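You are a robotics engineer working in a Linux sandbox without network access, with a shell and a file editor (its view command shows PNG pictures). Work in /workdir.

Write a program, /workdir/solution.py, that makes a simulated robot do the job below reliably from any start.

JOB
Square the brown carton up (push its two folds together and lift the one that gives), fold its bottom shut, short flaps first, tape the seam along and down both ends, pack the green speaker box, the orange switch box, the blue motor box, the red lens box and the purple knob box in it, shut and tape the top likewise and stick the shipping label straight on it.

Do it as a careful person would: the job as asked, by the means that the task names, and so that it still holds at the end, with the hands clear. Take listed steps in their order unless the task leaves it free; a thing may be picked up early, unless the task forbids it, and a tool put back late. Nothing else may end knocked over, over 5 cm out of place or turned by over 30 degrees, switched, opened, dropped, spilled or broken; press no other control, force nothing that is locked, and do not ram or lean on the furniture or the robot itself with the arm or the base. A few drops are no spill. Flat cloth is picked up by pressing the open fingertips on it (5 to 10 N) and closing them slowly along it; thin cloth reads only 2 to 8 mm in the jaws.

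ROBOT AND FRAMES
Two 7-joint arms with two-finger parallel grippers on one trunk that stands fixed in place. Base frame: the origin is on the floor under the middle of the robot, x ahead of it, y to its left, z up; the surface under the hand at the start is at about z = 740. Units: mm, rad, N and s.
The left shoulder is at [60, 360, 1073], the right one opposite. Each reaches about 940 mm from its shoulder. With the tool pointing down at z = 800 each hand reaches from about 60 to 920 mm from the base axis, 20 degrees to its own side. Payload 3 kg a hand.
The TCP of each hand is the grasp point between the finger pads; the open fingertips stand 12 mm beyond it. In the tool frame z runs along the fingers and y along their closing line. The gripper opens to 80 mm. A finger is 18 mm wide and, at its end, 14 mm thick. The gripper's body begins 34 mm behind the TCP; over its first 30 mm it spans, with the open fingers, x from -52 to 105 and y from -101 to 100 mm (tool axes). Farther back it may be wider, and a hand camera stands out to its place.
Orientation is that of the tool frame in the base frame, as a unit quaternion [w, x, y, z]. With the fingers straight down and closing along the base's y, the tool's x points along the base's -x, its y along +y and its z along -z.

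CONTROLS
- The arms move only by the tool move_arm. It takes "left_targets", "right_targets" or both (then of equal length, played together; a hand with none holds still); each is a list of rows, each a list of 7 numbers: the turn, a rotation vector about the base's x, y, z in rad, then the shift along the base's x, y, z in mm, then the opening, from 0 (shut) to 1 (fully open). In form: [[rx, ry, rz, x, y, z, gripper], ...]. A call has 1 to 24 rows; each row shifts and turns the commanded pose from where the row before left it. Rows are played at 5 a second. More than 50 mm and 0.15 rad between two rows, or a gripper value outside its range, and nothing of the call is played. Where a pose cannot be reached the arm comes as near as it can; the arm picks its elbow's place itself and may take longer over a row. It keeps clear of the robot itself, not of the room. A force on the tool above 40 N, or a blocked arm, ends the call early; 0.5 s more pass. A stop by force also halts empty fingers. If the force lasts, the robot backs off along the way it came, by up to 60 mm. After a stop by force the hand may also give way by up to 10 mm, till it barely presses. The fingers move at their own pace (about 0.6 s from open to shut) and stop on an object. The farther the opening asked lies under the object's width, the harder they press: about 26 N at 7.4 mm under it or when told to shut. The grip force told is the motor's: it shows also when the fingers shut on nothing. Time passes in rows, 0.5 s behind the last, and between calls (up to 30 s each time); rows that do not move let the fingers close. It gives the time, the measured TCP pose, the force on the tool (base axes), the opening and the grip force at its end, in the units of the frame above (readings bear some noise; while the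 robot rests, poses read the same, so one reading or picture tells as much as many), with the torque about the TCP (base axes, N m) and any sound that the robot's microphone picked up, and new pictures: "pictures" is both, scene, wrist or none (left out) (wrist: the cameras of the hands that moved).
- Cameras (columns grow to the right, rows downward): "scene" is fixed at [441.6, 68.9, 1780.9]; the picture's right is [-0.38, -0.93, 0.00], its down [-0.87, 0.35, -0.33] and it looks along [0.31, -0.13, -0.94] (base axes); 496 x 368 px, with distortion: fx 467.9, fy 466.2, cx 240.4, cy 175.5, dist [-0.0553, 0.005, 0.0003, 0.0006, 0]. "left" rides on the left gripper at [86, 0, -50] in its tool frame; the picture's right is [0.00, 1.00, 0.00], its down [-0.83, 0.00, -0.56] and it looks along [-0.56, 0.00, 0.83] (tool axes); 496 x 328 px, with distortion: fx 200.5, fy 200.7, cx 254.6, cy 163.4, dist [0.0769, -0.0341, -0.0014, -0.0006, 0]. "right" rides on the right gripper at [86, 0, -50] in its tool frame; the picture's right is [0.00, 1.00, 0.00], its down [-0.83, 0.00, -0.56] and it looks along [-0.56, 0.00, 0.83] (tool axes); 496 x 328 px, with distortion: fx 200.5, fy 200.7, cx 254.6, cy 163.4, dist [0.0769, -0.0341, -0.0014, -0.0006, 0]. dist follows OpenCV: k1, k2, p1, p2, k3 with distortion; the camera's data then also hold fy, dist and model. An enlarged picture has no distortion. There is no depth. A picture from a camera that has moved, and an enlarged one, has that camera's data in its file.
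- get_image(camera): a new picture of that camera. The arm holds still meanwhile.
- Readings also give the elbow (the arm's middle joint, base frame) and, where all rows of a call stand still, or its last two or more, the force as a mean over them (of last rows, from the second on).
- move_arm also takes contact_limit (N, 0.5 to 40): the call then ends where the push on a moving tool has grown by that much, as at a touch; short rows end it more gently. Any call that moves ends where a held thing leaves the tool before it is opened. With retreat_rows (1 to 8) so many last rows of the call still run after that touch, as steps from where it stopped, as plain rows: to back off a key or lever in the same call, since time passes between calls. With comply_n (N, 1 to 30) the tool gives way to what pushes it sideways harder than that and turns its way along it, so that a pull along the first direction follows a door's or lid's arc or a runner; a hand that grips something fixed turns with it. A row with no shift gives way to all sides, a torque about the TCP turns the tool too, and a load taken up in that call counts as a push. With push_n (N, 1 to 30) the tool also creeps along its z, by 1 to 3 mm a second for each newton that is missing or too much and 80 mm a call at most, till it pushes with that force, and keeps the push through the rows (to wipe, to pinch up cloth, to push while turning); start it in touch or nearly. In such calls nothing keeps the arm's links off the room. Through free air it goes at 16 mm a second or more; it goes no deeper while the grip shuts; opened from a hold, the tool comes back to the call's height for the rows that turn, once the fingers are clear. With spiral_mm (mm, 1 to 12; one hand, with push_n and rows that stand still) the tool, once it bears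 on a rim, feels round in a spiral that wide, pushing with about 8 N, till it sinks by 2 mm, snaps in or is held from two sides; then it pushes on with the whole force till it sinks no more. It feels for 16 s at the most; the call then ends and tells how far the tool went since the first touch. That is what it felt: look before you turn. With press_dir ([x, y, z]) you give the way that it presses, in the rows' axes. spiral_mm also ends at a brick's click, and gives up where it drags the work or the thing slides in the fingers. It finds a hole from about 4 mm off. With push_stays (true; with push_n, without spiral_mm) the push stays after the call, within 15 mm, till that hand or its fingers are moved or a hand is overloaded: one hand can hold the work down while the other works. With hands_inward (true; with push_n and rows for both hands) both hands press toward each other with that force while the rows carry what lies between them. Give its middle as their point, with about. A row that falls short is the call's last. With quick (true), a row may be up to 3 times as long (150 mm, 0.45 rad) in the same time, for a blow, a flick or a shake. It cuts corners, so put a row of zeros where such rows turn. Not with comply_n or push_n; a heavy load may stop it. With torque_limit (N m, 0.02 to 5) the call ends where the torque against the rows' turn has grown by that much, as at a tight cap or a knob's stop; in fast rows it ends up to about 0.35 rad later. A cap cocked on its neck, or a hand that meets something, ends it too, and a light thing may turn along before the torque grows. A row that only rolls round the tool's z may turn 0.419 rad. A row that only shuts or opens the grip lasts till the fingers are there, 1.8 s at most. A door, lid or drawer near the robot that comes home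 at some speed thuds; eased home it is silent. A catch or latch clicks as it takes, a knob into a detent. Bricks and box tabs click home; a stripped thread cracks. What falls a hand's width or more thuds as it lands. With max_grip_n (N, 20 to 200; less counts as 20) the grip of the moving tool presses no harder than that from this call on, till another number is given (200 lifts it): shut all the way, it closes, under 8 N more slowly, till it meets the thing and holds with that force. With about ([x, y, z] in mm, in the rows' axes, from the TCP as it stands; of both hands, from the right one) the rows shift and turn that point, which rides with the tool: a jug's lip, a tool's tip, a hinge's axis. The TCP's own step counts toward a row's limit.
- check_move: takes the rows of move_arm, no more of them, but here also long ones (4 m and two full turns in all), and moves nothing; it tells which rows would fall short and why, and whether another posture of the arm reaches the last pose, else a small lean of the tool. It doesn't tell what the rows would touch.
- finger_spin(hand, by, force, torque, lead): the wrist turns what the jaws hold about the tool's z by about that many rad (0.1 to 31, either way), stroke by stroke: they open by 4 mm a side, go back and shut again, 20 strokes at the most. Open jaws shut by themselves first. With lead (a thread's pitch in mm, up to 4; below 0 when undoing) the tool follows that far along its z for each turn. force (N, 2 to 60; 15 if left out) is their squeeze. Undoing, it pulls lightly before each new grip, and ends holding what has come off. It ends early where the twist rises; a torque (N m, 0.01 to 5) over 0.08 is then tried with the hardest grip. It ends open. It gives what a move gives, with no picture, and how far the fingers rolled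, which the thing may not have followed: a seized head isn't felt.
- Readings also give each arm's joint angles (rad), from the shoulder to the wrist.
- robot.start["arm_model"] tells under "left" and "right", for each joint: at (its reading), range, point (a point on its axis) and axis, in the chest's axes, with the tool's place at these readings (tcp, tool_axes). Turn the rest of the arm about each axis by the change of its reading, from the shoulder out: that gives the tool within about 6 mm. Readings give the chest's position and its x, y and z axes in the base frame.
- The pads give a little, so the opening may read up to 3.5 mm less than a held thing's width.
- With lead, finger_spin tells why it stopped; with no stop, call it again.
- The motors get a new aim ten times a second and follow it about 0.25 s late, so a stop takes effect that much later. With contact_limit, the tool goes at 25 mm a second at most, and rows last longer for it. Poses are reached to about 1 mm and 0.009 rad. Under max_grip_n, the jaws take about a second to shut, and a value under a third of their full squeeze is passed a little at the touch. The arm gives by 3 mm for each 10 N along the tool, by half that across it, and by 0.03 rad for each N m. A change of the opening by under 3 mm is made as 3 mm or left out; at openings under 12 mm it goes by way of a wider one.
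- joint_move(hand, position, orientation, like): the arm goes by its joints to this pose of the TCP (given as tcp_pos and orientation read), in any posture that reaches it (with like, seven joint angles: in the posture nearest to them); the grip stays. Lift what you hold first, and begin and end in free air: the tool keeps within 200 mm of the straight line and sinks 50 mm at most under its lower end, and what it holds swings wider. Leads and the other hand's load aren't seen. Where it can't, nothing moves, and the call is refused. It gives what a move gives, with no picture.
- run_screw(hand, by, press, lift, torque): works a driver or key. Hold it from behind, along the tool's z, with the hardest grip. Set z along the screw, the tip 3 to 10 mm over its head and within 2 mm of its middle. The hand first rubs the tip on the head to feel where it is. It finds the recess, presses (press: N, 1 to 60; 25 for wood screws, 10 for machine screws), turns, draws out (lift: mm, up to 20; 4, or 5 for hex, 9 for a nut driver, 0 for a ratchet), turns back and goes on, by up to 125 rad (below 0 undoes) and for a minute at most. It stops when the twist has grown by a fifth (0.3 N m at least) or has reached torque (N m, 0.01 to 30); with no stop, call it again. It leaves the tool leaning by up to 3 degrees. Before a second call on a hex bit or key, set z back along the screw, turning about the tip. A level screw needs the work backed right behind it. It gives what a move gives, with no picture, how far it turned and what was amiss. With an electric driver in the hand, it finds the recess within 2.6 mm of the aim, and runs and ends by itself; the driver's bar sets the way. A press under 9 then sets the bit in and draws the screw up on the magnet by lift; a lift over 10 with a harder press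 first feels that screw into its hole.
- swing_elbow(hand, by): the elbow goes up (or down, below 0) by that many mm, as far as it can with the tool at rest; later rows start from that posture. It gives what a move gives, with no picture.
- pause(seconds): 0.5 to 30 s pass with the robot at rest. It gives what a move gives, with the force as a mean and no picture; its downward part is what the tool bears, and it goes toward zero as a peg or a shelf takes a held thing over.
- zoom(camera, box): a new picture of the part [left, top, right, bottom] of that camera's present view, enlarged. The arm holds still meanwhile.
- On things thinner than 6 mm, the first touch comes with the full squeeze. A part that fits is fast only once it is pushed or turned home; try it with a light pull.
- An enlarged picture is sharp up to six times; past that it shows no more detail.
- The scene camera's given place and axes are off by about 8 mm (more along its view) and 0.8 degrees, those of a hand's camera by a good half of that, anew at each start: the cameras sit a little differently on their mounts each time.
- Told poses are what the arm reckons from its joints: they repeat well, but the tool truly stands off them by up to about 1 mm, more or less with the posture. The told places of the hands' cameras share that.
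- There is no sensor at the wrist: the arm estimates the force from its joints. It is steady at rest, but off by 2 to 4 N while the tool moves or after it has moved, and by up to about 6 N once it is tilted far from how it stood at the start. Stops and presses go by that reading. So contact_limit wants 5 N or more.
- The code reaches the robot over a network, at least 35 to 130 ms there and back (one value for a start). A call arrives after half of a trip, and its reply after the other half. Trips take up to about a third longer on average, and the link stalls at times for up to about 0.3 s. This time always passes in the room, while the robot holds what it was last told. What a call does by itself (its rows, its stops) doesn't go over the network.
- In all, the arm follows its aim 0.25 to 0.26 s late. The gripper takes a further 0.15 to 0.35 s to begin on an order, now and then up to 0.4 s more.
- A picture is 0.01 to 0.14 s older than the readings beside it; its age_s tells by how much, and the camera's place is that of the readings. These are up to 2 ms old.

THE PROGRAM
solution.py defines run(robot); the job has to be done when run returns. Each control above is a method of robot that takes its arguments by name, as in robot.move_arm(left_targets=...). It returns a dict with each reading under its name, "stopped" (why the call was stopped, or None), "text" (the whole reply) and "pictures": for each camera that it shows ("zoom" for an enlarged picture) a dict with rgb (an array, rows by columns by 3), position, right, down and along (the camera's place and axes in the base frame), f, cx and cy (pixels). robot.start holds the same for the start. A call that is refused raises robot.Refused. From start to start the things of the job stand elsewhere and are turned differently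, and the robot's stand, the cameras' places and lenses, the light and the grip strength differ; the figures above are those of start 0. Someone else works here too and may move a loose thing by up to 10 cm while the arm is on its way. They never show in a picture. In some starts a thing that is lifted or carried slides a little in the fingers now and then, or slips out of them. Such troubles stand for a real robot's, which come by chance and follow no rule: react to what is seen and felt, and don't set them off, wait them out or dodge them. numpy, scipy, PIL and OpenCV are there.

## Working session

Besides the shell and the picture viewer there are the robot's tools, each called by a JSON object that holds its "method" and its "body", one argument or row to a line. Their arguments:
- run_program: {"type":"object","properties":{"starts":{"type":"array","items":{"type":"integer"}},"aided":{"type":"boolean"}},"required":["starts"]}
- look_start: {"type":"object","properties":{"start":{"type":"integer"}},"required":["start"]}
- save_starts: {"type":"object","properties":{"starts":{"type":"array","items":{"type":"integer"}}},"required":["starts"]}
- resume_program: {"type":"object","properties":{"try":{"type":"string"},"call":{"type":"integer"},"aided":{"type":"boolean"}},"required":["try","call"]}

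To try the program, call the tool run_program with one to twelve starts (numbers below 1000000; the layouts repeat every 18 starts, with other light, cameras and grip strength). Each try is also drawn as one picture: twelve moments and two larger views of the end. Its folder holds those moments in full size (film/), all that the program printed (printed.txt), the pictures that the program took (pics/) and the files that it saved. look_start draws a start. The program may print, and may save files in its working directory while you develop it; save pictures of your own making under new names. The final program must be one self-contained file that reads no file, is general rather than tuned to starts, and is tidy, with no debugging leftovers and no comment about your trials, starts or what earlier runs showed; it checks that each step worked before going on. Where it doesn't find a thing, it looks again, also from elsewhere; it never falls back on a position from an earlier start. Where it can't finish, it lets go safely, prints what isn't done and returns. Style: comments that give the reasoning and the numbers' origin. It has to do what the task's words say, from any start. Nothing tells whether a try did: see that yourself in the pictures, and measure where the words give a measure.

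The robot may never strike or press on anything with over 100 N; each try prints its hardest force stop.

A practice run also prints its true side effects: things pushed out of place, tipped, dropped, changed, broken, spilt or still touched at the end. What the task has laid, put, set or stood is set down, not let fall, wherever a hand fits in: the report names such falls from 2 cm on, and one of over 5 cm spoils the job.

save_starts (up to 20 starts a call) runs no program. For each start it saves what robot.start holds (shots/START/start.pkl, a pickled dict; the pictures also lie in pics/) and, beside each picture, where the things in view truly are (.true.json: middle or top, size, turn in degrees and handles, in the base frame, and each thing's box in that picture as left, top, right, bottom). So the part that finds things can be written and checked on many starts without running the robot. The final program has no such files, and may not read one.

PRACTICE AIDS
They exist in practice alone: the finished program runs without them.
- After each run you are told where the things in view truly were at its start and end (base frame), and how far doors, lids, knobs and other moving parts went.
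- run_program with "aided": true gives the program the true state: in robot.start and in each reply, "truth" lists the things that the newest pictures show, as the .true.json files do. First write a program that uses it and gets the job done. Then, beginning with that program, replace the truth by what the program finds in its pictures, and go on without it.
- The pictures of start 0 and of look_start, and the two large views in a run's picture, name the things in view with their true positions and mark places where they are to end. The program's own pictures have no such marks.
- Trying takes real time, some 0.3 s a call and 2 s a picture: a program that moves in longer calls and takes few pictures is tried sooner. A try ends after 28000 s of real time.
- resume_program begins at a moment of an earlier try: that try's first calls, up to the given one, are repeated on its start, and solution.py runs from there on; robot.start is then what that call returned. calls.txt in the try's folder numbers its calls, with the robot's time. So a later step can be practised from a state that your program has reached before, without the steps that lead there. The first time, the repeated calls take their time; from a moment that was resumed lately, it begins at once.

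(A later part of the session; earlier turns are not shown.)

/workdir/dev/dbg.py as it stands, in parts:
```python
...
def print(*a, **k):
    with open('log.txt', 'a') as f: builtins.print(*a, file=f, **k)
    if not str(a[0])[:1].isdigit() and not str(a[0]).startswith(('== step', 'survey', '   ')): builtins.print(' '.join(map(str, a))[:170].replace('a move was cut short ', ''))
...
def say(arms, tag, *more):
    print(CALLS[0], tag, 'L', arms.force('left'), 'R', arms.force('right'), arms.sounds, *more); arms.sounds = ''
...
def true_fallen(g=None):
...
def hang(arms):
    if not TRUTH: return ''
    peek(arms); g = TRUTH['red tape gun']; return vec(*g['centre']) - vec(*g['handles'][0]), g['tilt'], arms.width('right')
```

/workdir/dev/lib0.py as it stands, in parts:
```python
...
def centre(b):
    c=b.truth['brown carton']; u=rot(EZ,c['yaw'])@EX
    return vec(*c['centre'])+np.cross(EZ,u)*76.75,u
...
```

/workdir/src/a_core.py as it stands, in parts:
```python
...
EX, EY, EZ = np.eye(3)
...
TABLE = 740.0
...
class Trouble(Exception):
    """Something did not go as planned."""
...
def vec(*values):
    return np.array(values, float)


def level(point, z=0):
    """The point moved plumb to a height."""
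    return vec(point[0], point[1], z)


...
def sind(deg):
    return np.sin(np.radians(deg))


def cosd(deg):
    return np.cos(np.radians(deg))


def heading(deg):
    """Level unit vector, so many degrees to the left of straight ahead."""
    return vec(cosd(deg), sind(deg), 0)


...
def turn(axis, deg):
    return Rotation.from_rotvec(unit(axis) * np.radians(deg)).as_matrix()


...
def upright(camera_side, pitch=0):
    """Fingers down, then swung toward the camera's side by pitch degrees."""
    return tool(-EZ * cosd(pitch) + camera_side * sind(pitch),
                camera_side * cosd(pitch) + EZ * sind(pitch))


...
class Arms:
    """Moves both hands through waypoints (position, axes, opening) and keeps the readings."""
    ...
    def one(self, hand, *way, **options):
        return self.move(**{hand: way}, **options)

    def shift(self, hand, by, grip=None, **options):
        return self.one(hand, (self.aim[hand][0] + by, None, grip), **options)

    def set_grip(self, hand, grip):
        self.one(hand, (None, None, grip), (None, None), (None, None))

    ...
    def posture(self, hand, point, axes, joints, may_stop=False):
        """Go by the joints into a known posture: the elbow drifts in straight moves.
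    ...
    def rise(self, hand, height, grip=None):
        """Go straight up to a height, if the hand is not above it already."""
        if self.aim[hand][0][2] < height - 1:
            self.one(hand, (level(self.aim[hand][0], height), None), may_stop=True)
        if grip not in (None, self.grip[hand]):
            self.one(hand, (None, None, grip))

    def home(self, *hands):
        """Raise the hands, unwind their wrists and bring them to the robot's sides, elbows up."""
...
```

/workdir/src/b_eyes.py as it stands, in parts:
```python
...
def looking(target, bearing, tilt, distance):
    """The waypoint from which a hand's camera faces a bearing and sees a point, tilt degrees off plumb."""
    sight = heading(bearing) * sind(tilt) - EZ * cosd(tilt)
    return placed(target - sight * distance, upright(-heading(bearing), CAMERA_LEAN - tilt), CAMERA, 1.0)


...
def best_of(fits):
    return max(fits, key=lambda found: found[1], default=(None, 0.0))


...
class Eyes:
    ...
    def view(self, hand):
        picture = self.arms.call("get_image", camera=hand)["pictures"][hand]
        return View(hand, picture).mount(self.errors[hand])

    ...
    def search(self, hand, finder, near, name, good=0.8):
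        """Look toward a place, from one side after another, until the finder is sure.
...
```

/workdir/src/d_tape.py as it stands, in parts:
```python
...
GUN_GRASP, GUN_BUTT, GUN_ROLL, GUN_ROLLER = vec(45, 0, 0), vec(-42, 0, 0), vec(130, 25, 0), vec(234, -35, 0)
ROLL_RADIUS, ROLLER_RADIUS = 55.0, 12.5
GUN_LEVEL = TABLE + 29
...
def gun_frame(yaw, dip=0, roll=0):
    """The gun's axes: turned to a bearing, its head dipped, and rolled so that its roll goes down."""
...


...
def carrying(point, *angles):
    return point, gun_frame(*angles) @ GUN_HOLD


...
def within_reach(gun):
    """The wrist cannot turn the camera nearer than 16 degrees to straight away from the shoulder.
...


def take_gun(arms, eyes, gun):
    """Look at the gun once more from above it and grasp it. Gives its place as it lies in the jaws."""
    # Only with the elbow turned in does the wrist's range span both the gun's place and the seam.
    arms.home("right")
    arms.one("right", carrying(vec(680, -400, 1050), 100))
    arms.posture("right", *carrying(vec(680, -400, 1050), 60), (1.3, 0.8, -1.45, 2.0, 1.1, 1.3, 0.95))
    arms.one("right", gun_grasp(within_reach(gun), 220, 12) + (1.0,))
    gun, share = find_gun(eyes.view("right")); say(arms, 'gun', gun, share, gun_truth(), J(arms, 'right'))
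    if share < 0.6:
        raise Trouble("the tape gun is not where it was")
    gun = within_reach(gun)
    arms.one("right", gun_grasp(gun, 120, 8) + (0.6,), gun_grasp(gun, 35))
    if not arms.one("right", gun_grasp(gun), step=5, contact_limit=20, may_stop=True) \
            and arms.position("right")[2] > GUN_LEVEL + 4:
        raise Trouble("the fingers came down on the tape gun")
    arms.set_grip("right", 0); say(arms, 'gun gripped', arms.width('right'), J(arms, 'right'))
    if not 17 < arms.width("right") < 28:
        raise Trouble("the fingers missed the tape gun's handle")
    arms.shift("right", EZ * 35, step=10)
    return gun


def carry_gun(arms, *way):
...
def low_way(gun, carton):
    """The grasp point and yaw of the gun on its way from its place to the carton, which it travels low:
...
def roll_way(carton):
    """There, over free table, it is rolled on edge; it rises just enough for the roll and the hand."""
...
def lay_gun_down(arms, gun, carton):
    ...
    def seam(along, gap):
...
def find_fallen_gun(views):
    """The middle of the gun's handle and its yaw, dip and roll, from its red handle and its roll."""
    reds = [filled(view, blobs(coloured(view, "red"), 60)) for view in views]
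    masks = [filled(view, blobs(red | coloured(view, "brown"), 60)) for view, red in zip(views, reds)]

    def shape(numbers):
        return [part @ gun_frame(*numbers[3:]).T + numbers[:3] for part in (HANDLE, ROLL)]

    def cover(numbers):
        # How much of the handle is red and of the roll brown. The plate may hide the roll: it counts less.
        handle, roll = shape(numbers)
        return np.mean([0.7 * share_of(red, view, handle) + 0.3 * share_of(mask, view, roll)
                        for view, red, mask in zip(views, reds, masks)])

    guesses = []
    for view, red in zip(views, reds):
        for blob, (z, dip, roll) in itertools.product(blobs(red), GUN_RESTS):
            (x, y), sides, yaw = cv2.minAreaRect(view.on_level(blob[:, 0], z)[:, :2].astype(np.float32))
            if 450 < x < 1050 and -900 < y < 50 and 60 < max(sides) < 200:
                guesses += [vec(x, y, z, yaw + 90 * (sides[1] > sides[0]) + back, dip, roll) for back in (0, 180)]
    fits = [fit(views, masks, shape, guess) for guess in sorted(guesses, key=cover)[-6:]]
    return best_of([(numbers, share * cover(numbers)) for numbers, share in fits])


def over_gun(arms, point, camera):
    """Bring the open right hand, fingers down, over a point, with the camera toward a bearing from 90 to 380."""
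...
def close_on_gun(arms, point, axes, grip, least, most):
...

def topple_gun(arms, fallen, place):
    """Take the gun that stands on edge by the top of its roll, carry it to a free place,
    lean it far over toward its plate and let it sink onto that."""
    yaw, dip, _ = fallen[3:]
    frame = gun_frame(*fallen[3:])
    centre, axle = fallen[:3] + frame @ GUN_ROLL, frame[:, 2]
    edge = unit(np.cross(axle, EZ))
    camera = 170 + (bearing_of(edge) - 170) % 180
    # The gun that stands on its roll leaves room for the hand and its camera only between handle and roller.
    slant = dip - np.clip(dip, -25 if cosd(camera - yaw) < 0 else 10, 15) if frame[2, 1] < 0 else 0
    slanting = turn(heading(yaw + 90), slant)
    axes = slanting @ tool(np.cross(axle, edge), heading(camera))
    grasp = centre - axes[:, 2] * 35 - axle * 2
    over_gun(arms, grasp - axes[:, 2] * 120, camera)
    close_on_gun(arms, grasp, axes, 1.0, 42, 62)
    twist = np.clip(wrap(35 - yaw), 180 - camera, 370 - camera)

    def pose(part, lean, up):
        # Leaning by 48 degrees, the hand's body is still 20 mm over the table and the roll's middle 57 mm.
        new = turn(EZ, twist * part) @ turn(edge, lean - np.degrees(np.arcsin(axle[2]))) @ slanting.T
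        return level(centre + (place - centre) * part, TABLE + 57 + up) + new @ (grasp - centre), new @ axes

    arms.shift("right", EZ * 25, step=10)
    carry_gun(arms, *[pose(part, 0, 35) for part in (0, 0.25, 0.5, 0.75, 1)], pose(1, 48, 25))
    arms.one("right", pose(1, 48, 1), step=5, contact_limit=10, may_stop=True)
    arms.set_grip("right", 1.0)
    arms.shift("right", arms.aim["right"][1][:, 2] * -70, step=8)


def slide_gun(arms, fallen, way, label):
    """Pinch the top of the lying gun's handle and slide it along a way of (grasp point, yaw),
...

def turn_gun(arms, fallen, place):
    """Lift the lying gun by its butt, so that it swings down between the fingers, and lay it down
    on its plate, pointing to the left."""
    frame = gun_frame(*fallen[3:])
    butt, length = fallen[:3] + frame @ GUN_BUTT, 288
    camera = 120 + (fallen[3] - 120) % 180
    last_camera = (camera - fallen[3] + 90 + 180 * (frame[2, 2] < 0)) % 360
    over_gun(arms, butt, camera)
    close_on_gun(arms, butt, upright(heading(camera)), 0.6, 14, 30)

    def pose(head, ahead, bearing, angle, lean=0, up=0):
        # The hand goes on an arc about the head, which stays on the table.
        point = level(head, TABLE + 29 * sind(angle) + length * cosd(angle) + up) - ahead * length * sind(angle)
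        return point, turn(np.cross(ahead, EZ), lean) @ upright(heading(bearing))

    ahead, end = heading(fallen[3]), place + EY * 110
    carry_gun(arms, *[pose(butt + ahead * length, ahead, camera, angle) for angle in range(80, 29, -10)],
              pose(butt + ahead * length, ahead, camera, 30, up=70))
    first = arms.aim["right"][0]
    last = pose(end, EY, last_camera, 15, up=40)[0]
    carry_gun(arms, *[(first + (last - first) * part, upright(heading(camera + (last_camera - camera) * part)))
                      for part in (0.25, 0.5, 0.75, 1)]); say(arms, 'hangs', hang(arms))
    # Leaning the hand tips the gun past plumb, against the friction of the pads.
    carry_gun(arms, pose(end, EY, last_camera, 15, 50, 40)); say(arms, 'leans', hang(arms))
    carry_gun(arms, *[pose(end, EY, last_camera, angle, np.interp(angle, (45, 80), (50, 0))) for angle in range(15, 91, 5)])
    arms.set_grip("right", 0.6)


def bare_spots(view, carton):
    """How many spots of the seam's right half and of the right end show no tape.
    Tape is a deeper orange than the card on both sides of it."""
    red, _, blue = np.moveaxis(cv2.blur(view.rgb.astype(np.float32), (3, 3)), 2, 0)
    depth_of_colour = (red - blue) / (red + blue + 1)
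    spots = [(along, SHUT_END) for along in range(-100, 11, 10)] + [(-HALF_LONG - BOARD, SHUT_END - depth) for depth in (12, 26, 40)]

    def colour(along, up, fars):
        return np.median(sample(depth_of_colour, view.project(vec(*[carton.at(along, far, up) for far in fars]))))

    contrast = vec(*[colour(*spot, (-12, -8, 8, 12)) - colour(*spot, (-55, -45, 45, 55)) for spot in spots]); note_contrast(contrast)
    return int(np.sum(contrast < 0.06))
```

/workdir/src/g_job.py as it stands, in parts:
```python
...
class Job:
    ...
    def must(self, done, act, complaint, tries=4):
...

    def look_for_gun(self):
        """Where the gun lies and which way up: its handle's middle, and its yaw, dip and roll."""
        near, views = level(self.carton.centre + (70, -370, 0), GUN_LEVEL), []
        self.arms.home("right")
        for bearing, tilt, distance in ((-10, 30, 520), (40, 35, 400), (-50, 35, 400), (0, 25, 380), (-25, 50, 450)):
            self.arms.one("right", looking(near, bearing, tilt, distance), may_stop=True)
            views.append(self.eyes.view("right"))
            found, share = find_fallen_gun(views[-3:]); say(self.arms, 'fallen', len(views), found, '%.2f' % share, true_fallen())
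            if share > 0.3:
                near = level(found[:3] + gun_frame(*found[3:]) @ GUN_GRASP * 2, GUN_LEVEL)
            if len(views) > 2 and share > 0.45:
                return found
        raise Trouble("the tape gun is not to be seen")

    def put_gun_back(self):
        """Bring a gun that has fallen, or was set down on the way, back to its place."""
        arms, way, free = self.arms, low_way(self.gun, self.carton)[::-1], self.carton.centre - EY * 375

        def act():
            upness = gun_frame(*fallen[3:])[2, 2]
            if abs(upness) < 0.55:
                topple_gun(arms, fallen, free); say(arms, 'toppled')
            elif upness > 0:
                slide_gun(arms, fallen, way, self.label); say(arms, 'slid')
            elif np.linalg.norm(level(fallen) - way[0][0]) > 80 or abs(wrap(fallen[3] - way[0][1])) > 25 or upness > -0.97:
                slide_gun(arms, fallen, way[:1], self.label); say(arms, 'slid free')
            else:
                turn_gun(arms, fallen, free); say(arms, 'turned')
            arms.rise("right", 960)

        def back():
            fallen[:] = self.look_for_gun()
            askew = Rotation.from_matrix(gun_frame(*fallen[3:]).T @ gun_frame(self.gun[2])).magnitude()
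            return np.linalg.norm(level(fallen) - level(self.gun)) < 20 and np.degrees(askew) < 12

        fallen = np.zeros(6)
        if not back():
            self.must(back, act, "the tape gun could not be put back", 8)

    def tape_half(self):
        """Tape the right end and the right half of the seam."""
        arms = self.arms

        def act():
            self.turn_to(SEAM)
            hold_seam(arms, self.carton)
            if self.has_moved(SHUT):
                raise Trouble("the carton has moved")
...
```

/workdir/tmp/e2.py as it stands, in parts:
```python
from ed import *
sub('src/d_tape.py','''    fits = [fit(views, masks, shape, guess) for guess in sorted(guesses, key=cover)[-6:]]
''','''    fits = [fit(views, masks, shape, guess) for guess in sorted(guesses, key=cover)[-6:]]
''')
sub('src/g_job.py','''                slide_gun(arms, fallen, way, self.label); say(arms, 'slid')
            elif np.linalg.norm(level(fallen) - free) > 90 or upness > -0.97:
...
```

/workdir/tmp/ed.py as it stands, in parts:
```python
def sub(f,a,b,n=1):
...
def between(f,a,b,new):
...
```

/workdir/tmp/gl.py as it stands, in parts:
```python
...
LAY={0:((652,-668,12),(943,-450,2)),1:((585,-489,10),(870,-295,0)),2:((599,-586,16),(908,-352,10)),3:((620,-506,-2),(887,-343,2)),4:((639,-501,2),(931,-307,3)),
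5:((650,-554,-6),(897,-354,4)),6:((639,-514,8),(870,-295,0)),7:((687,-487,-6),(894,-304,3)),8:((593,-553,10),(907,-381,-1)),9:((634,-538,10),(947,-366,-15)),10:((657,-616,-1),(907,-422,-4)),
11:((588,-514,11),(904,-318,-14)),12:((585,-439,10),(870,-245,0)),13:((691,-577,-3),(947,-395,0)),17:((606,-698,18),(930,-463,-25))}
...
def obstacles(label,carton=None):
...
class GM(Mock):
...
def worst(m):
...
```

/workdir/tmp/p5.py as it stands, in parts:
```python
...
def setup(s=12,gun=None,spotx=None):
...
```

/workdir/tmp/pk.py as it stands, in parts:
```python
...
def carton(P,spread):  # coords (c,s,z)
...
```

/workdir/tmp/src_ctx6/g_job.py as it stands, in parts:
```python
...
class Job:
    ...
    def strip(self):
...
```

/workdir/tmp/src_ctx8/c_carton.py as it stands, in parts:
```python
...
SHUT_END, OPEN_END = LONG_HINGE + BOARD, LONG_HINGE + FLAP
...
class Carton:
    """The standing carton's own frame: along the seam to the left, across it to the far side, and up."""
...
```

```bash
cd /workdir/tmp && cat > e3.py <<'E'
from ed import *
sub('src/d_tape.py','''def take_gun(arms, eyes, gun):
    """Look at the gun once more from above it and grasp it. Gives its place as it lies in the jaws."""
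    # Only with the elbow turned in does the wrist's range span both the gun's place and the seam.
    arms.home("right")
    arms.one("right", carrying(vec(680, -400, 1050), 100))
    arms.posture("right", *carrying(vec(680, -400, 1050), 60), (1.3, 0.8, -1.45, 2.0, 1.1, 1.3, 0.95))
''','''def turn_elbow_in(arms):
    """Only in this posture does the right wrist's range span both the gun's place and the seam."""
    arms.home("right")
    arms.one("right", carrying(vec(680, -400, 1050), 100))
    arms.posture("right", *carrying(vec(680, -400, 1050), 60), (1.3, 0.8, -1.45, 2.0, 1.1, 1.3, 0.95))


def take_gun(arms, eyes, gun):
    """Look at the gun once more from above it and grasp it. Gives its place as it lies in the jaws."""
    turn_elbow_in(arms)
''')
sub('src/d_tape.py','def topple_gun(','''def retake_gun(arms, fallen, carton):
    """Take the gun that stands with its handle up just as it is held for taping, and carry it back from the carton."""
    point, axes = carrying(fallen[:3] + gun_frame(*fallen[3:]) @ GUN_GRASP, *fallen[3:])
    turn_elbow_in(arms)
    arms.one("right", (level(point - axes[:, 2] * 80, 1070), axes, 0.6))
    close_on_gun(arms, point, axes, 0.6, 17, 28)
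    arms.shift("right", EZ * 25, step=10)
    carry_gun(arms, *roll_way(carton)[::-1])


def topple_gun(''')
between('src/d_tape.py','def turn_gun(','def bare_spots(','''def turn_gun(arms, fallen, place):
    """Lift the gun that lies plate up by its butt, so that it swings down between the fingers,
    and lay it down on its plate with its head at a place."""
    yaw, last_yaw, length = fallen[3], 20, GUN_ROLLER[0] + ROLLER_RADIUS - GUN_BUTT[0]
    butt = level(fallen[:3] + heading(yaw) * GUN_BUTT[0], GUN_LEVEL - 4)
    head = butt + heading(yaw) * length

    def pose(part, angle, lean=0, up=0):
        # The hand goes on an arc about the head; the angle is the gun's from plumb.
        ahead = heading(yaw + (last_yaw - yaw) * part)
        point = level(head + (place - head) * part, TABLE + 29 * sind(angle) + length * cosd(angle) + up) - ahead * length * sind(angle)
        return point, turn(np.cross(ahead, EZ), lean) @ upright(heading(yaw + (last_yaw + 180 - yaw) * part))

    over_gun(arms, butt, yaw)
    close_on_gun(arms, butt, upright(heading(yaw)), 0.6, 14, 30)
    carry_gun(arms, *[pose(0, angle) for angle in range(80, 29, -10)], *[pose(part, 20, 0, 45) for part in (0, 0.25, 0.5, 0.75, 1)]); say(arms, 'hangs', hang(arms))
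    # Leaning the hand tips the gun past plumb, against the friction of the pads.
    carry_gun(arms, pose(1, 20, 50, 45)); say(arms, 'leans', hang(arms))
    carry_gun(arms, *[pose(1, angle, np.interp(angle, (45, 80), (50, 0))) for angle in range(20, 91, 5)]); say(arms, 'laid', hang(arms))
    arms.set_grip("right", 0.6)


''')
between('src/g_job.py','    def look_for_gun(','    def tape_half(','''    def look_for_gun(self):
        """Where the gun lies and which way up: its handle's middle, and its yaw, dip and roll."""
        near, views = vec(self.carton.centre[0] + 70, (self.gun[1] - 340) / 2, GUN_LEVEL), []
        self.arms.home("right")
        for bearing, tilt, distance, enough in ((-10, 30, 520, 1), (35, 35, 400, 1), (-50, 35, 400, 0.5), (-5, 25, 380, 0.4), (-30, 50, 450, 0.3)):
            self.arms.one("right", looking(near, bearing, tilt, distance), may_stop=True)
            views.append(self.eyes.view("right"))
            if len(views) > 2:
                found, share = find_fallen_gun(views[-3:]); say(self.arms, 'fallen', len(views), found, '%.2f' % share, true_fallen())
                if share > enough:
                    return found
        raise Trouble("the tape gun is not to be seen")

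    def put_gun_back(self):
        """Bring a gun that has fallen, or was set down on the way, back to its place."""
        arms, way, free = self.arms, low_way(self.gun, self.carton)[::-1], self.carton.centre - EY * 375

        def act():
            yaw, upness = fallen[3] % 360, gun_frame(*fallen[3:])[2, 2]
            if fallen[2] > TABLE + 130 and 70 < yaw < 150 and gun_frame(*fallen[3:])[2, 1] < -0.5:
                retake_gun(arms, fallen, self.carton)
                lay_gun_down(arms, within_reach(self.gun), self.carton); say(arms, 'retaken')
            elif abs(upness) < 0.55:
                topple_gun(arms, fallen, free); say(arms, 'toppled')
            elif upness > 0:
                slide_gun(arms, fallen, way, self.label); say(arms, 'slid')
            elif np.linalg.norm(level(fallen) - way[0][0]) > 80 or not 98 < yaw < 130 or upness > -0.97:
                slide_gun(arms, fallen, [(way[0][0], 112)], self.label); say(arms, 'slid free')
            else:
                turn_gun(arms, fallen, free + (140, 45, 0)); say(arms, 'turned')
            arms.rise("right", 960)

        def back():
            fallen[:] = self.look_for_gun()
            return any(np.linalg.norm(level(fallen) - level(place)) < 20 and np.trace(gun_frame(*fallen[3:]).T @ gun_frame(place[2])) > 1 + 2 * cosd(12)
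                       for place in (self.gun, within_reach(self.gun)))

        fallen = np.zeros(6)
        if not back():
            self.must(back, act, "the tape gun could not be put back", 8)

''')
sub('src/d_tape.py','''    return best_of([(numbers, share * cover(numbers)) for numbers, share in fits])
''','''    return best_of([(numbers, share * cover(numbers)) for numbers, share in fits if TABLE < numbers[2] < TABLE + 250])
''')
E
python3 e3.py; cat > g6.py <<'E'
from gl import *
import p5
g,m0,job=p5.setup(7); globals().update({k:v for k,v in g.items() if k not in('print','__builtins__')})
g['hang']=g['true_fallen']=lambda *a:0; g['coloured']=lambda *a:np.ones(3,bool)
def fresh(s):
    gun,label=LAY[s]; c=Carton(vec(np.clip(label[0]-235,630,660),-5),115,OPEN_END); m=GM(); m.O=obstacles(label,c); m.cl={}; A=Arms(m)
    return vec(*gun),vec(*label),c,m,A
for s in (12,17):
  for f,fn,w in [((745,-304,908,112,48,90),0,22),((668,-362,908,138,48,90),0,22),((705,-327,908,123,48,90),0,22),((749,-296,908,118,48,90),0,22),((660,-380,908,72,48,90),0,22),((780,-330,908,149,48,90),0,22),((700,-480,908,100,48,90),0,22),
     ((693,-424,769,99,0,180),2,22),((703,-424,769,129,0,180),2,22)]:
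        gun,label,c,m,A=fresh(s); A.width=lambda h:w; f=vec(*f); free=c.centre-EY*375
        if fn==0: retake_gun(A,f,c); lay_gun_down(A,within_reach(gun),c)
        if fn==2: turn_gun(A,f,free+(140,45,0))
        A.rise('right',960); print(s,fn,f.round(),worst(m))
E
python3 g6.py
```

```text
12 0 [ 745. -304.  908.  112.   48.   90.] mar 0.35(q5) sig 0.123 ey 384 err 0 low 850 hand-table 15
12 0 [ 668. -362.  908.  138.   48.   90.] mar 0.35(q7) sig 0.071 ey 384 err 0 low 850 hand-table 15
12 0 [ 705. -327.  908.  123.   48.   90.] mar 0.39(q7) sig 0.083 ey 384 err 0 low 850 hand-table 15
12 0 [ 749. -296.  908.  118.   48.   90.] mar 0.41(q7) sig 0.116 ey 384 err 0 low 850 hand-table 15
12 0 [ 660. -380.  908.   72.   48.   90.] mar 0.00(q5) sig 0.146 ey 384 err 23 low 850 hand-table 15
12 0 [ 780. -330.  908.  149.   48.   90.] mar 0.36(q7) sig 0.103 ey 384 err 0 low 850 hand-table 15
12 0 [ 700. -480.  908.  100.   48.   90.] mar 0.39(q7) sig 0.097 ey 384 err 0 low 850 hand-table 15
12 2 [ 693. -424.  769.   99.    0.  180.] mar 0.42(q4) sig 0.078 ey 381 err 0 low 860 hand-table 13
12 2 [ 703. -424.  769.  129.    0.  180.] mar 0.42(q4) sig 0.078 ey 382 err 0 low 860 hand-table 13
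17 0 [ 745. -304.  908.  112.   48.   90.] mar 0.35(q5) sig 0.123 ey 384 err 0 low 850 hand-table 15
17 0 [ 668. -362.  908.  138.   48.   90.] mar 0.61(q2) sig 0.071 ey 384 err 0 low 850 hand-table 15
17 0 [ 705. -327.  908.  123.   48.   90.] mar 0.56(q2) sig 0.083 ey 384 err 0 low 850 hand-table 15
17 0 [ 749. -296.  908.  118.   48.   90.] mar 0.45(q5) sig 0.116 ey 384 err 0 low 850 hand-table 15
17 0 [ 660. -380.  908.   72.   48.   90.] mar 0.00(q5) sig 0.146 ey 384 err 23 low 850 hand-table 15
17 0 [ 780. -330.  908.  149.   48.   90.] mar 0.60(q2) sig 0.132 ey 384 err 0 low 850 hand-table 15
17 0 [ 700. -480.  908.  100.   48.   90.] mar 0.44(q5) sig 0.097 ey 384 err 0 low 850 hand-table 15
17 2 [ 693. -424.  769.   99.    0.  180.] mar 0.49(q4) sig 0.084 ey 378 err 0 low 860 hand-table 13
17 2 [ 703. -424.  769.  129.    0.  180.] mar 0.49(q4) sig 0.084 ey 382 err 0 low 860 hand-table 13
```

```bash
cd /workdir; sed -i 's/70 < yaw < 150/90 < yaw < 150/; s/upness > -0.97/upness > -0.95/' src/g_job.py; python3 - <<'E'
import re,glob
for f in sorted(glob.glob('runs/06[345]_start*/log.txt')):
    step=None; L=open(f).read().split('\n'); prev=''
    for i,l in enumerate(L):
        if l.startswith('== step'): step=int(l.split()[2])
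        if l.startswith('DONE'): break
        if l.startswith('   !') and step not in (5,10) and 'changed by as much' not in l:
            h='right' if 'right hand' in l else 'left'
            d=L[i+1] if h=='left' else L[i+2]
            why=re.sub(r'stopped in |the force on the tool |\(the readings.*|; the commanded.*','',l[5:])[:75]
            print(f[5:-8].replace('_start',':'),step,why,'|',re.sub(r' F \[.*T \[[^]]*\]','',d.strip())[:75],'|',' '.join(prev.split()[1:2]))
        if l[:1].isdigit(): prev=l
E
```

```text
063:0 1 82  ['row 7 (row 7: the arm is stretched; short by 4.0 mm and 0.07 rad)'] | left [870.6 199.4 909.3] q 0.23 1.31 0.2 0.43 -0.6 1.36 -1.67 | blue
063:0 1 84  ['row 1 (row 1: the arm is stretched; short by 10.0 mm and 0.0 rad)'] | left [859.4 183.  983.3] q 0.27 1.21 0.16 0.42 -0.55 1.46 -1.7 | blue
063:0 7 860 row 14 (left hand): passed its limit at 45 N  | left [615.2  94.7 924.3] q 0.23 0.37 0.22 1.98 -0.11 0.77 -0.6 | see
063:0 7 877 row 13 (left hand): passed its limit at 46 N  | left [615.   94.  922.6] q 0.25 0.38 0.21 1.98 -0.1 0.78 -0.61 | see
063:0 7 894 row 14 (left hand): passed its limit at 44 N  | left [615.4  96.1 924.4] q 0.25 0.36 0.2 1.99 -0.09 0.75 -0.64 | see
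063:0 7 910 row 14 (left hand): passed its limit at 45 N  | left [611.3 100.1 922.4] q 0.26 0.36 0.19 2.0 -0.09 0.76 -0.62 | see
063:1 1 83  ['row 2 (row 2: the arm is stretched; short by 8.0 mm and 0.0 rad)'] | left [810.8 322.2 785.9] q 0.19 1.38 -0.18 0.54 -0.13 1.48 -0.85 | blue
063:1 1 84  ['row 3 (row 3: the arm is stretched; short by 13.0 mm and 0.0 rad)'] | left [812.9 316.  808.1] q 0.19 1.38 -0.18 0.49 -0.13 1.53 -0.86 | blue
063:1 1 85  ['row 4 (row 4: the arm is stretched; short by 32.0 mm and 0.0 rad)'] | left [810.8 316.4 946.1] q 0.23 1.2 -0.29 0.48 -0.04 1.71 -0.93 | blue
063:1 1 86  ['row 1 (row 1: the arm is stretched; short by 10.0 mm and 0.0 rad)'] | left [808.5 316.5 963.2] q 0.24 1.16 -0.31 0.51 -0.04 1.72 -0.94 | blue
063:1 8 1062 row 5 (left hand): the held thing left the tool | left [643.1 372.2 949.2] q -0.46 0.19 0.42 2.3 -0.67 0.37 -2.16 | red
063:17 1 27 row 2 (left hand): passed its limit at 40 N  | left [657.4  73.9 789.4] q -0.02 0.81 0.36 1.8 -1.97 0.09 -1.5 | blue
063:17 1 41 row 2 (left hand): passed its limit at 40 N  | left [659.3  73.9 789.3] q -0.01 0.82 0.35 1.8 -1.94 0.09 -1.52 | blue
063:17 8 627 row 10 (left hand): the held thing left the tool | left [660.4 145.3 949.7] q -0.2 0.39 0.61 2.02 -0.86 0.68 -1.7 | blue
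063:7 8 812 row 2 (left hand): passed its limit at 40 N  | left [692.8 279.9 789.1] q -0.34 0.77 0.35 1.86 -2.12 0.09 -1.32 | blue
063:7 9 924  ['row 13 (row 13: the arm is stretched; short by 8.0 mm and 0.052 rad) | left [820.5  64.5 968.6] q 0.28 1.14 0.31 0.56 -0.35 1.39 -2.33 | see
063:7 9 925 row 3 (left hand): the arm was blocked (arm near the other arm) | left [817.4  62.1 987.3] q 0.25 1.18 0.5 0.49 -0.53 1.46 -2.31 | see
063:7 9 926  ['row 5 (row 5: the arm would meet the other arm; short by 12.0 mm and | left [817.6  62.3 986.6] q 0.24 1.18 0.53 0.48 -0.56 1.46 -2.3 | see
063:7 9 927  ['row 1 (row 1: the arm would meet the other arm; short by 33.0 mm and | left [817.5  62.2 986.6] q 0.24 1.18 0.53 0.48 -0.56 1.46 -2.3 | see
063:7 9 928  ['row 1 (row 1: the arm would meet the other arm; short by 13.0 mm and | left [817.5  62.2 986.6] q 0.24 1.18 0.53 0.48 -0.56 1.46 -2.3 | see
063:7 9 929  ['row 1 (row 1: the arm would meet the other arm; short by 13.0 mm and | left [817.5  62.2 986.6] q 0.24 1.18 0.53 0.48 -0.56 1.46 -2.3 | see
063:7 9 940  ['row 13 (row 13: the arm is stretched; short by 8.0 mm and 0.052 rad) | left [820.2  65.6 971.2] q 0.28 1.13 0.32 0.59 -0.36 1.38 -2.33 | see
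063:7 9 941  ['row 2 (row 2: the arm would meet the other arm; short by 12.0 mm and | left [819.3  64.6 983.3] q 0.29 1.14 0.31 0.52 -0.36 1.42 -2.33 | see
063:7 9 942  ['row 3 (row 3: the arm would meet the other arm; short by 12.0 mm and | left [819.4  64.6 983.2] q 0.3 1.15 0.31 0.51 -0.36 1.43 -2.34 | see
063:7 9 943  ['row 1 (row 1: the arm would meet the other arm; short by 37.0 mm and | left [819.4  64.6 983.3] q 0.3 1.15 0.31 0.51 -0.36 1.43 -2.34 | see
063:7 9 944  ['row 1 (row 1: the arm would meet the other arm; short by 37.0 mm and | left [819.4  64.6 983.4] q 0.3 1.15 0.31 0.51 -0.36 1.43 -2.34 | see
063:7 9 945  ['row 1 (row 1: the arm would meet the other arm; short by 17.0 mm and | left [819.4  64.6 983.3] q 0.3 1.15 0.31 0.51 -0.36 1.43 -2.34 | see
063:7 9 956  ['row 13 (row 13: the arm is stretched; short by 7.0 mm and 0.035 rad) | left [821.4  63.7 968.5] q 0.29 1.16 0.32 0.53 -0.37 1.4 -2.33 | see
063:7 9 957 row 2 (left hand): the arm was blocked (arm near the other arm) | left [820.6  63.2 973.4] q 0.3 1.2 0.34 0.46 -0.39 1.44 -2.34 | see
063:7 9 958  ['row 4 (row 4: the arm would meet the other arm; short by 12.0 mm and | left [820.7  63.3 972.2] q 0.3 1.2 0.34 0.46 -0.38 1.44 -2.34 | see
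063:7 9 959  ['row 1 (row 1: the arm would meet the other arm; short by 20.0 mm and | left [820.3  63.4 975.2] q 0.3 1.19 0.33 0.46 -0.38 1.44 -2.34 | see
063:7 9 960  ['row 1 (row 1: the arm would meet the other arm; short by 18.0 mm and | left [819.9  63.6 975.2] q 0.3 1.19 0.33 0.46 -0.38 1.44 -2.34 | see
063:7 9 961  ['row 1 (row 1: the arm would meet the other arm; short by 25.0 mm and | left [820.   63.6 975.3] q 0.3 1.19 0.33 0.46 -0.38 1.44 -2.34 | see
063:7 9 972  ['row 13 (row 13: the arm is stretched; short by 5.0 mm and 0.035 rad) | left [821.2  63.9 968.7] q 0.3 1.17 0.29 0.51 -0.34 1.41 -2.36 | see
063:7 9 973  ['row 1 (row 1: the arm would meet the other arm; short by 12.0 mm and | left [821.2  63.5 969.4] q 0.3 1.17 0.29 0.51 -0.34 1.41 -2.36 | see
063:7 9 974  ['row 1 (row 1: the arm would meet the other arm; short by 12.0 mm and | left [821.2  63.5 969.4] q 0.3 1.17 0.29 0.51 -0.34 1.41 -2.36 | see
063:7 9 975  ['row 1 (row 1: the arm would meet the other arm; short by 25.0 mm and | left [821.2  63.5 969.3] q 0.3 1.17 0.29 0.51 -0.34 1.41 -2.36 | see
063:7 9 976  ['row 1 (row 1: the arm would meet the other arm; short by 30.0 mm and | left [821.2  63.5 969.3] q 0.3 1.17 0.29 0.51 -0.34 1.41 -2.36 | see
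063:7 9 977  ['row 1 (row 1: the arm would meet the other arm; short by 31.0 mm and | left [821.2  63.5 969.3] q 0.3 1.17 0.29 0.51 -0.34 1.41 -2.36 | see
064:3 4 353 row 13 (right hand): the held thing left the tool | right [ 682.9 -414.9  803.7] q 0.74 1.09 -1.1 1.84 1.56 1.32 0.83 | gun
064:7 1 67  ['row 11 (row 11: the arm is stretched; short by 3.0 mm and 0.105 rad)' | left [837.9 309.2 919.1] q 0.12 1.26 0.15 0.45 -0.52 1.6 -1.16 | purple
064:7 1 68  ['row 2 (row 2: the arm is stretched; short by 12.0 mm and 0.0 rad)'] | left [837.1 306.3 930.9] q 0.13 1.25 0.14 0.44 -0.51 1.61 -1.17 | purple
064:7 1 69  ['row 1 (row 1: the arm is stretched; short by 23.0 mm and 0.0 rad)'] | left [835.  306.6 951.5] q 0.14 1.22 0.12 0.44 -0.48 1.64 -1.18 | purple
064:7 1 70  ['row 1 (row 1: the arm is stretched; short by 11.0 mm and 0.0 rad)'] | left [833.7 307.  964.5] q 0.14 1.19 0.09 0.46 -0.46 1.65 -1.19 | purple
065:17 1 27 row 2 (left hand): passed its limit at 40 N  | left [654.7  72.4 789.4] q -0.01 0.81 0.35 1.8 -1.97 0.1 -1.49 | blue
065:9 1 84 row 2 (left hand): the held thing left the tool | left [716.3 137.5 829.9] q 0.21 0.88 0.28 1.38 -0.63 1.18 -0.79 | blue
```

```bash
cd /workdir; grep -h -c "moved" runs/06[1345]_start*/log.txt | tr '\n' ' '; echo; grep -H "moved" runs/06[1345]_start*/log.txt | sed -E 's/ L \[[^]]*\] R \[[^]]*\]//' | cut -c6-150 | head; grep -A14 "! 627" runs/063_start17/log.txt | sed -E 's/ L \[[^]]*\] R \[[^]]*\]//' | cut -c1-150 | tail -11; grep -h " packed " runs/063_start{1,13,7}/log.txt | sed -E 's/ L \[[^]]*\] R \[[^]]*\]//' | cut -c1-90 | grep -v "  0.\]"
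```

```text
0 0 0 0 0 0 3 3 0 2 0 2 2 0 2 0 1 1 1 1 0 0 0 
063_start0/log.txt:Starting this step again: the red box has moved
063_start0/log.txt:Starting this step again: the robot refused: it found no way there; nothing moved
063_start0/log.txt:Starting this step again: the robot refused: it found no way there; nothing moved
063_start1/log.txt:Starting this step again: the purple box has moved
063_start1/log.txt:101 moved  red [697.6 318.9 -59.4] [699. 320. 757. -60.   0.]
063_start1/log.txt:101 moved  purple [748.5 220.1  39.6] [751. 220. 757.  39.   0.]
063_start13/log.txt:68 moved  red [721.  395.3 -65.1] [717. 379. 757.  24.   0.]
063_start13/log.txt:77 moved  red [716.4 378.1  24.7] [717. 379. 757.  24.   0.]
063_start2/log.txt:32 moved  blue [550.  260.6   1.9] [561. 273. 757.  92.   0.]
063_start2/log.txt:47 moved  blue [560.  272.8 -88.3] [561. 273. 757.  92.   0.]
640 see heard: thud 0 [664.9  -4.2 116.1 -65.2 -65.9 -53.9 -53.3] 0.95 Bbf=90 Btf=-52 fbf=90 ftf=-52 lbf=89 ltf=-63 lw=87 rbf=89 rtf=-64 | [663.   -3.
647 packed  blue False [612. 235. 757. 158.   0.]
650 search  blue box (array([613.6, 233.4, -22.5]), 1.0)
650 blue  [613.6 233.4 -22.5] [612. 235. 757. 158.   0.] [12.9 48.3  0. ]
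659 search  blue box (array([622.4, 267.9, -23.7]), 1.0)
659 blue  [622.4 267.9 -23.7] [621. 268. 757. 157.   0.] [14.1 14.1  0. ]
668 search  blue box (array([635.6, 281.8, -23.2]), 1.0)
668 blue  [635.6 281.8 -23.2] [635. 281. 757. 157.   0.] [0. 0. 0.]
676 glance  [672.6 -13.6 114.8 -61.3 -65.  -50.7 -53.6] 0.87 Bbf=90 Btf=-52 fbf=90 ftf=-52 lbf=89 ltf=-63 lw=87 rbf=89 rtf=-64 | [671.5 -13.5 792. ] [
   ! 678 stopped in row 14 (left hand): the force on the tool changed by as much as was asked; the commanded pose now l []
      left [679.9   2.9 776.2] F [3.3 1.3 1.5] T [-0.2  0.2  0.2] q 0.26 0.92 0.37 1.56 -1.04 0.72 -1.42
763 packed  green True [ 650.   58.  765. -153.    1.]
788 packed  orange True [ 708.  -58.  765. -152.    1.]
868 packed  blue True [ 684.   -7.  763. -159.    4.]
886 packed  red True [660.  48. 799.  22.   1.]
904 packed  purple True [ 700.  -51.  792. -161.   49.]
```

```bash
cd /workdir; for s in 0 1; do grep -E "^[0-9]+ (red|purple) |has moved" runs/063_start$s/log.txt | sed -E 's/ L \[[^]]*\] R \[[^]]*\]//' | cut -c1-100 | head -6; done; grep -h "has moved" runs/06[1345]_start*/log.txt | sort | uniq -c; for f in runs/06[1345]_start*/log.txt; do grep -h -m1 " gun L" $f | sed -E 's/ L \[[^]]*\] R \[[^]]*\]//' | cut -c1-75 ; grep -o "gun \[[^]]*\] \[[^]]*\]" $f | head -1; done | paste - - | head -0; python3 - <<'E'
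import glob,re,numpy as np
for f in sorted(glob.glob('/workdir/runs/06[1345]_start*/log.txt')):
    T=open(f).read(); num=lambda s:np.array(re.findall(r'-?[\d.]+',s),float)
    m=re.search(r'survey label.*gun \[.*?\] (\[.*?\]) flat (\[.*?\])',T); g=re.search(r'\d+ gun L .*?\] [\d.]+ (\[.*?\])',T); s=re.search(r'\d+ see L \[.*?\] R \[.*?\].*? 0 (\[.*?\])',T)
    out=[]
    if m and g and np.abs(num(m[1])-num(g[1])).max()>8: out+=['gun',num(m[1]),num(g[1])]
    if m and s and np.abs(num(m[2])-num(s[1])).max()>12: out+=['flat',num(m[2]),num(s[1])]
    if out: print(f[14:-8],*out)
E
```

```text
23 purple  [833.   66.2  -4.6] [832.  66. 757. 175.   0.] [0. 0. 0.]
133 red  [729.8 174.5  62.3] [731. 175. 757.  62.   0.] [0. 0. 0.]
Starting this step again: the red box has moved
145 red  [761.5 222.   63.6] [762. 222. 757.  63.   0.] [0. 0. 0.]
23 purple  [794.9 166.1  -7.8] [797. 166. 757.  -8.   0.] [0. 0. 0.]
Starting this step again: the purple box has moved
36 purple  [792.  231.   -7.2] [795. 231. 757.  -7.   0.] [0. 0. 0.]
125 red  [689.4 314.3 -67.4] [691. 315. 757. -68.   0.] [0. 0. 0.]
155 purple  [744.8 216.7  40.8] [747. 217. 757.  40.   0.] [0. 0. 0.]
1055 red  [643.5 377.   25.8] [ 646.  378.  757. -155.    0.] [0. 0. 0.]
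      2 Starting this step again: the purple box has moved
      1 Starting this step again: the red box has moved
063_start9 flat [682.7 -67.8 -77.4] [647.5 -87.8 -61.5]
```

```bash
cd /workdir; grep -B4 "! 67 " runs/064_start7/log.txt | sed -E 's/ L \[[^]]*\] R \[[^]]*\]//' | cut -c1-110; grep -B2 "! 82 " runs/063_start0/log.txt | sed -E 's/ L \[[^]]*\] R \[[^]]*\]//' | cut -c1-110;  grep -B2 "! 83 " runs/063_start1/log.txt | sed -E 's/ L \[[^]]*\] R \[[^]]*\]//' | cut -c1-110; sed -n '65,68p' runs/064_start7/calls.txt | cut -c1-150; cat tmp/lay.py | head -20; sed -n 1,73p dev/mock.py | cut -c1-220 | grep -n "def \|mar\b" | head -20
```

```text
56 purple  [855.4 315.1 -33.5] [855. 315. 757. 147.   0.] [-19.3  -5.2   0. ]
65 search  purple box (array([838.8, 309.9, -33.9]), 1.0)
65 moved  green [607.1 205.5  25. ] [613. 223. 757. -65.   0.]
65 purple  [838.8 309.9 -33.9] [838. 310. 757. 147.   0.] [-19.3  -5.2   0. ]
   ! 67  ['row 11 (row 11: the arm is stretched; short by 3.0 mm and 0.105 rad)']
80 search  blue box (array([871.7, 199.2,  72.8]), 1.0)
80 blue  [871.7 199.2  72.8] [ 872.  200.  757. -108.    0.] [-69.3  40.    0. ]
   ! 82  ['row 7 (row 7: the arm is stretched; short by 4.0 mm and 0.07 rad)']
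78 search  blue box (array([814.1, 321.2, -55.6]), 1.0)
78 blue  [814.1 321.2 -55.6] [817. 321. 757. 123.   0.] [-69.3 -40.    0. ]
   ! 83  ['row 2 (row 2: the arm is stretched; short by 8.0 mm and 0.0 rad)']
65 101.5 s get_image
66 105.8 s joint_move
67 108.7 s move_arm
68 109.7 s move_arm
import json,glob,numpy as np,cv2
def load(s):
    T={}
    for f in glob.glob('/workdir/shots/%d/pics/*.true.json'%s):
        for t in json.load(open(f))['things']: T[t['name']]=t
    return T
if __name__=='__main__':
  for s in range(18):
    T=load(s); lf=T.get('leaflet')
    print(s, lf and (lf['centre'][:2],lf['yaw']), [(int(t['centre'][0]),int(t['centre'][1]),int(t['yaw'])%180) for n,t in T.items() if n.endswith(' box')], [n for n in T if not n.startswith('brown') and not n.endswith(' box') and n not in('shipping label',)])
7:def seg(a,b,n): return a+(b-a)*np.linspace(0,1,n)[:,None]
9:def spheres(h,q):
14:def clear(qL,qR):
21:    def __init__(s,qL=(0.134,-0.072,0.127,2.152,0.01,1.061,0.255),qR=(0.141,0.201,0.082,1.953,-0.019,0.988,0.232)):
24:    def reply(s):
30:    def where(s):
32:    def measure(s,st,hands):
35:            v=dict(mar=m.min(),sig=np.linalg.svd(J,compute_uv=False)[-1],err=-np.linalg.norm(a-s.cmd[h][0]),ey=-abs(P[3][1]),low=(S[:23,2]-S[:23,3]).min())
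39:                    if k=='mar': st[h]['j']=m.argmin()+1
42:    def move_arm(s,left_targets=None,right_targets=None,**k):
56:    def joint_move(s,hand,position,orientation,like):
64:    def pause(s,seconds): s.t+=seconds; return s.reply()
65:    def get_image(s,camera): r=s.reply(); r['pictures']={camera:None}; return r
66:    def report(s,all=False,mar=.15,sig=.06,cl=25):
68:            bad=st['clear'][0]<cl or any(v['mar']<mar or v['sig']<sig or v['err']<-3 or v['ey']<-550 or v['low']<810 for h,v in st.items() if h!='clear')
69:            if all or bad: print(w.split('/')[-1],'clear %d (%d,%d)'%st['clear'],*['| %s mar %.2f(q%d) sig %.3f err %d ey %d low %d %s'%(h[0],v['mar'],v['j'],v['sig'],-v['err'],-v['ey'],v['low'],np.round(q[h],2)) for h,v
70:def load(*files):
```

```bash
cd /workdir; for s in 0 1; do grep -E "^[0-9]+ blue " runs/063_start$s/log.txt | sed -E 's/ L \[[^]]*\] R \[[^]]*\]//' | cut -c1-100 | head -8; done; python3 - <<'E'
import glob,re,numpy as np
num=lambda s:np.array(re.findall(r'-?[\d.]+',s),float)
for f in sorted(glob.glob('/workdir/runs/06[1345]_start*/log.txt')):
    last=None
    for l in open(f):
        m=re.match(r'\d+ (green|orange|blue|red|purple) L \[.*?\] R \[.*?\].*?(\[.*?\]) (\[.*?\]) (\[.*?\])',l)
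        if m:
            c,t,w=m[1],num(m[3]),num(m[4])
            if last and last[0]==c and np.abs(last[2]).max()>0:
                d=t[:2]-last[1][:2]; print('%d/%d@%d'%(d@last[2][:2]/np.linalg.norm(last[2]),np.linalg.norm(last[2]),last[1][0]),end=' ')
            last=c,t,w
E
```

```text
53 blue  [906.8 165.4  74.3] [ 907.  166.  757. -106.    0.] [-99.  99.   0.]
62 blue  [875.9 197.8  72.1] [ 876.  198.  757. -108.    0.] [-69.3  40.    0. ]
71 blue  [873.8 198.3  73.3] [ 874.  199.  757. -108.    0.] [-69.3  40.    0. ]
80 blue  [871.7 199.2  72.8] [ 872.  200.  757. -108.    0.] [-69.3  40.    0. ]
91 blue  [872.  199.1  73.2] [ 872.  200.  757. -108.    0.] [-69.3  40.    0. ]
100 blue  [870.9 199.7  72.3] [ 871.  200.  757. -108.    0.] [-69.3  40.    0. ]
109 blue  [869.3 200.3  73. ] [ 870.  201.  757. -108.    0.] [-56.6  56.6   0. ]
118 blue  [823.8 245.9  73.5] [ 824.  247.  757. -106.    0.] [0. 0. 0.]
51 blue  [825.9 325.8 -60.7] [828. 326. 757. 119.   0.] [-69.3 -40.    0. ]
60 blue  [821.1 324.2 -59.7] [824. 324. 757. 121.   0.] [-69.3 -40.    0. ]
69 blue  [817.8 322.5 -58.4] [821. 323. 757. 122.   0.] [-69.3 -40.    0. ]
78 blue  [814.1 321.2 -55.6] [817. 321. 757. 123.   0.] [-69.3 -40.    0. ]
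92 blue  [814.9 321.4 -58.2] [817. 321. 757. 123.   0.] [-69.3 -40.    0. ]
101 blue  [790.5 307.4 -55.2] [793. 308. 757. 125.   0.] [-43.3 -25.    0. ]
110 blue  [765.  294.4 130.1] [767. 294. 757. 128.   0.] [0. 0. 0.]
1037 blue  [801.6 377.2  24.5] [804. 378. 757.  24.   0.] [0. 0. 0.]
44/140@907 2/80@876 2/80@874 0/80@872 0/80@872 1/80@871 65/80@870 4/80@828 3/80@824 4/80@821 0/80@817 27/80@817 29/49@793 31/34@903 69/80@760 4/20@646 2/20@650 17/20@652 34/49@612 19/19@621 93/110@834 118/124@821 13/19@790 57/65@868 89/95@625 2/20@689 16/20@691 18/20@707 -42/154@834 99/169@865 7/65@769 67/80@837 51/65@786 39/49@868 13/19@858 17/19@855 0/19@838 121/139@834 68/80@837 3/20@646 17/20@649 66/139@834 
```

```bash
cd /workdir; for s in 7 1 13; do echo "# $s"; sed -n '/== step 7/,/== step 10/p' runs/063_start$s/log.txt | grep -E " (glance|see|down|widened) |== step" | sed -E 's/ L \[[^]]*\] R \[[^]]*\]//' | python3 -c "
import sys,re
out=[]
for l in sys.stdin:
    if l.startswith('=='): out.append('|'+l.split()[2]+'|'); continue
    w=l.split()[1]; m=re.search(r'\| \[ *([-\d.]+) +([-\d.]+).*yaw (\S+)',l)
    out.append(w[0]+('(%d,%d,%d)'%(float(m[1]),float(m[2]),float(m[3])+180) if m else re.sub(r' +',',',l.split('[')[-1].split(']')[0].strip()).split(',')[-1] if w=='down' else ''))
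print(' '.join(out[:30]))"; done
```

```text
# 7
|7| s(664,-2,296) |8| g(664,-2,296) d787.5 w g(664,-2,296) d792.2 w s(667,-11,292) g(673,-20,287) d777.3 g(676,-18,287) d820. g(676,-18,287) d820.7 s(676,-18,287) |9| s(676,-20,287) s(676,-20,287) s(676,-20,287) s(676,-20,287) s(676,-20,287)
# 1
|7| s(634,-6,295) |8| g(634,-6,295) d787.7 w g(634,-6,295) d794.8 w g(643,-7,290) d775.9 s(643,-7,290) g(643,-7,290) d819.6 g(643,-7,290) d820.3 s(643,-7,290) |9| s(643,-7,290) s(640,-7,291) |10|
# 13
|7| s(664,-5,295) |8| g(664,-5,295) d787.6 w g(664,-5,295) d791.4 w g(664,-5,295) d775.5 g(664,-5,295) d819.2 g(664,-5,295) d820.6 s(664,-5,295) |9| s(664,-4,295) s(664,-4,295) s(662,-4,296) |10|
```

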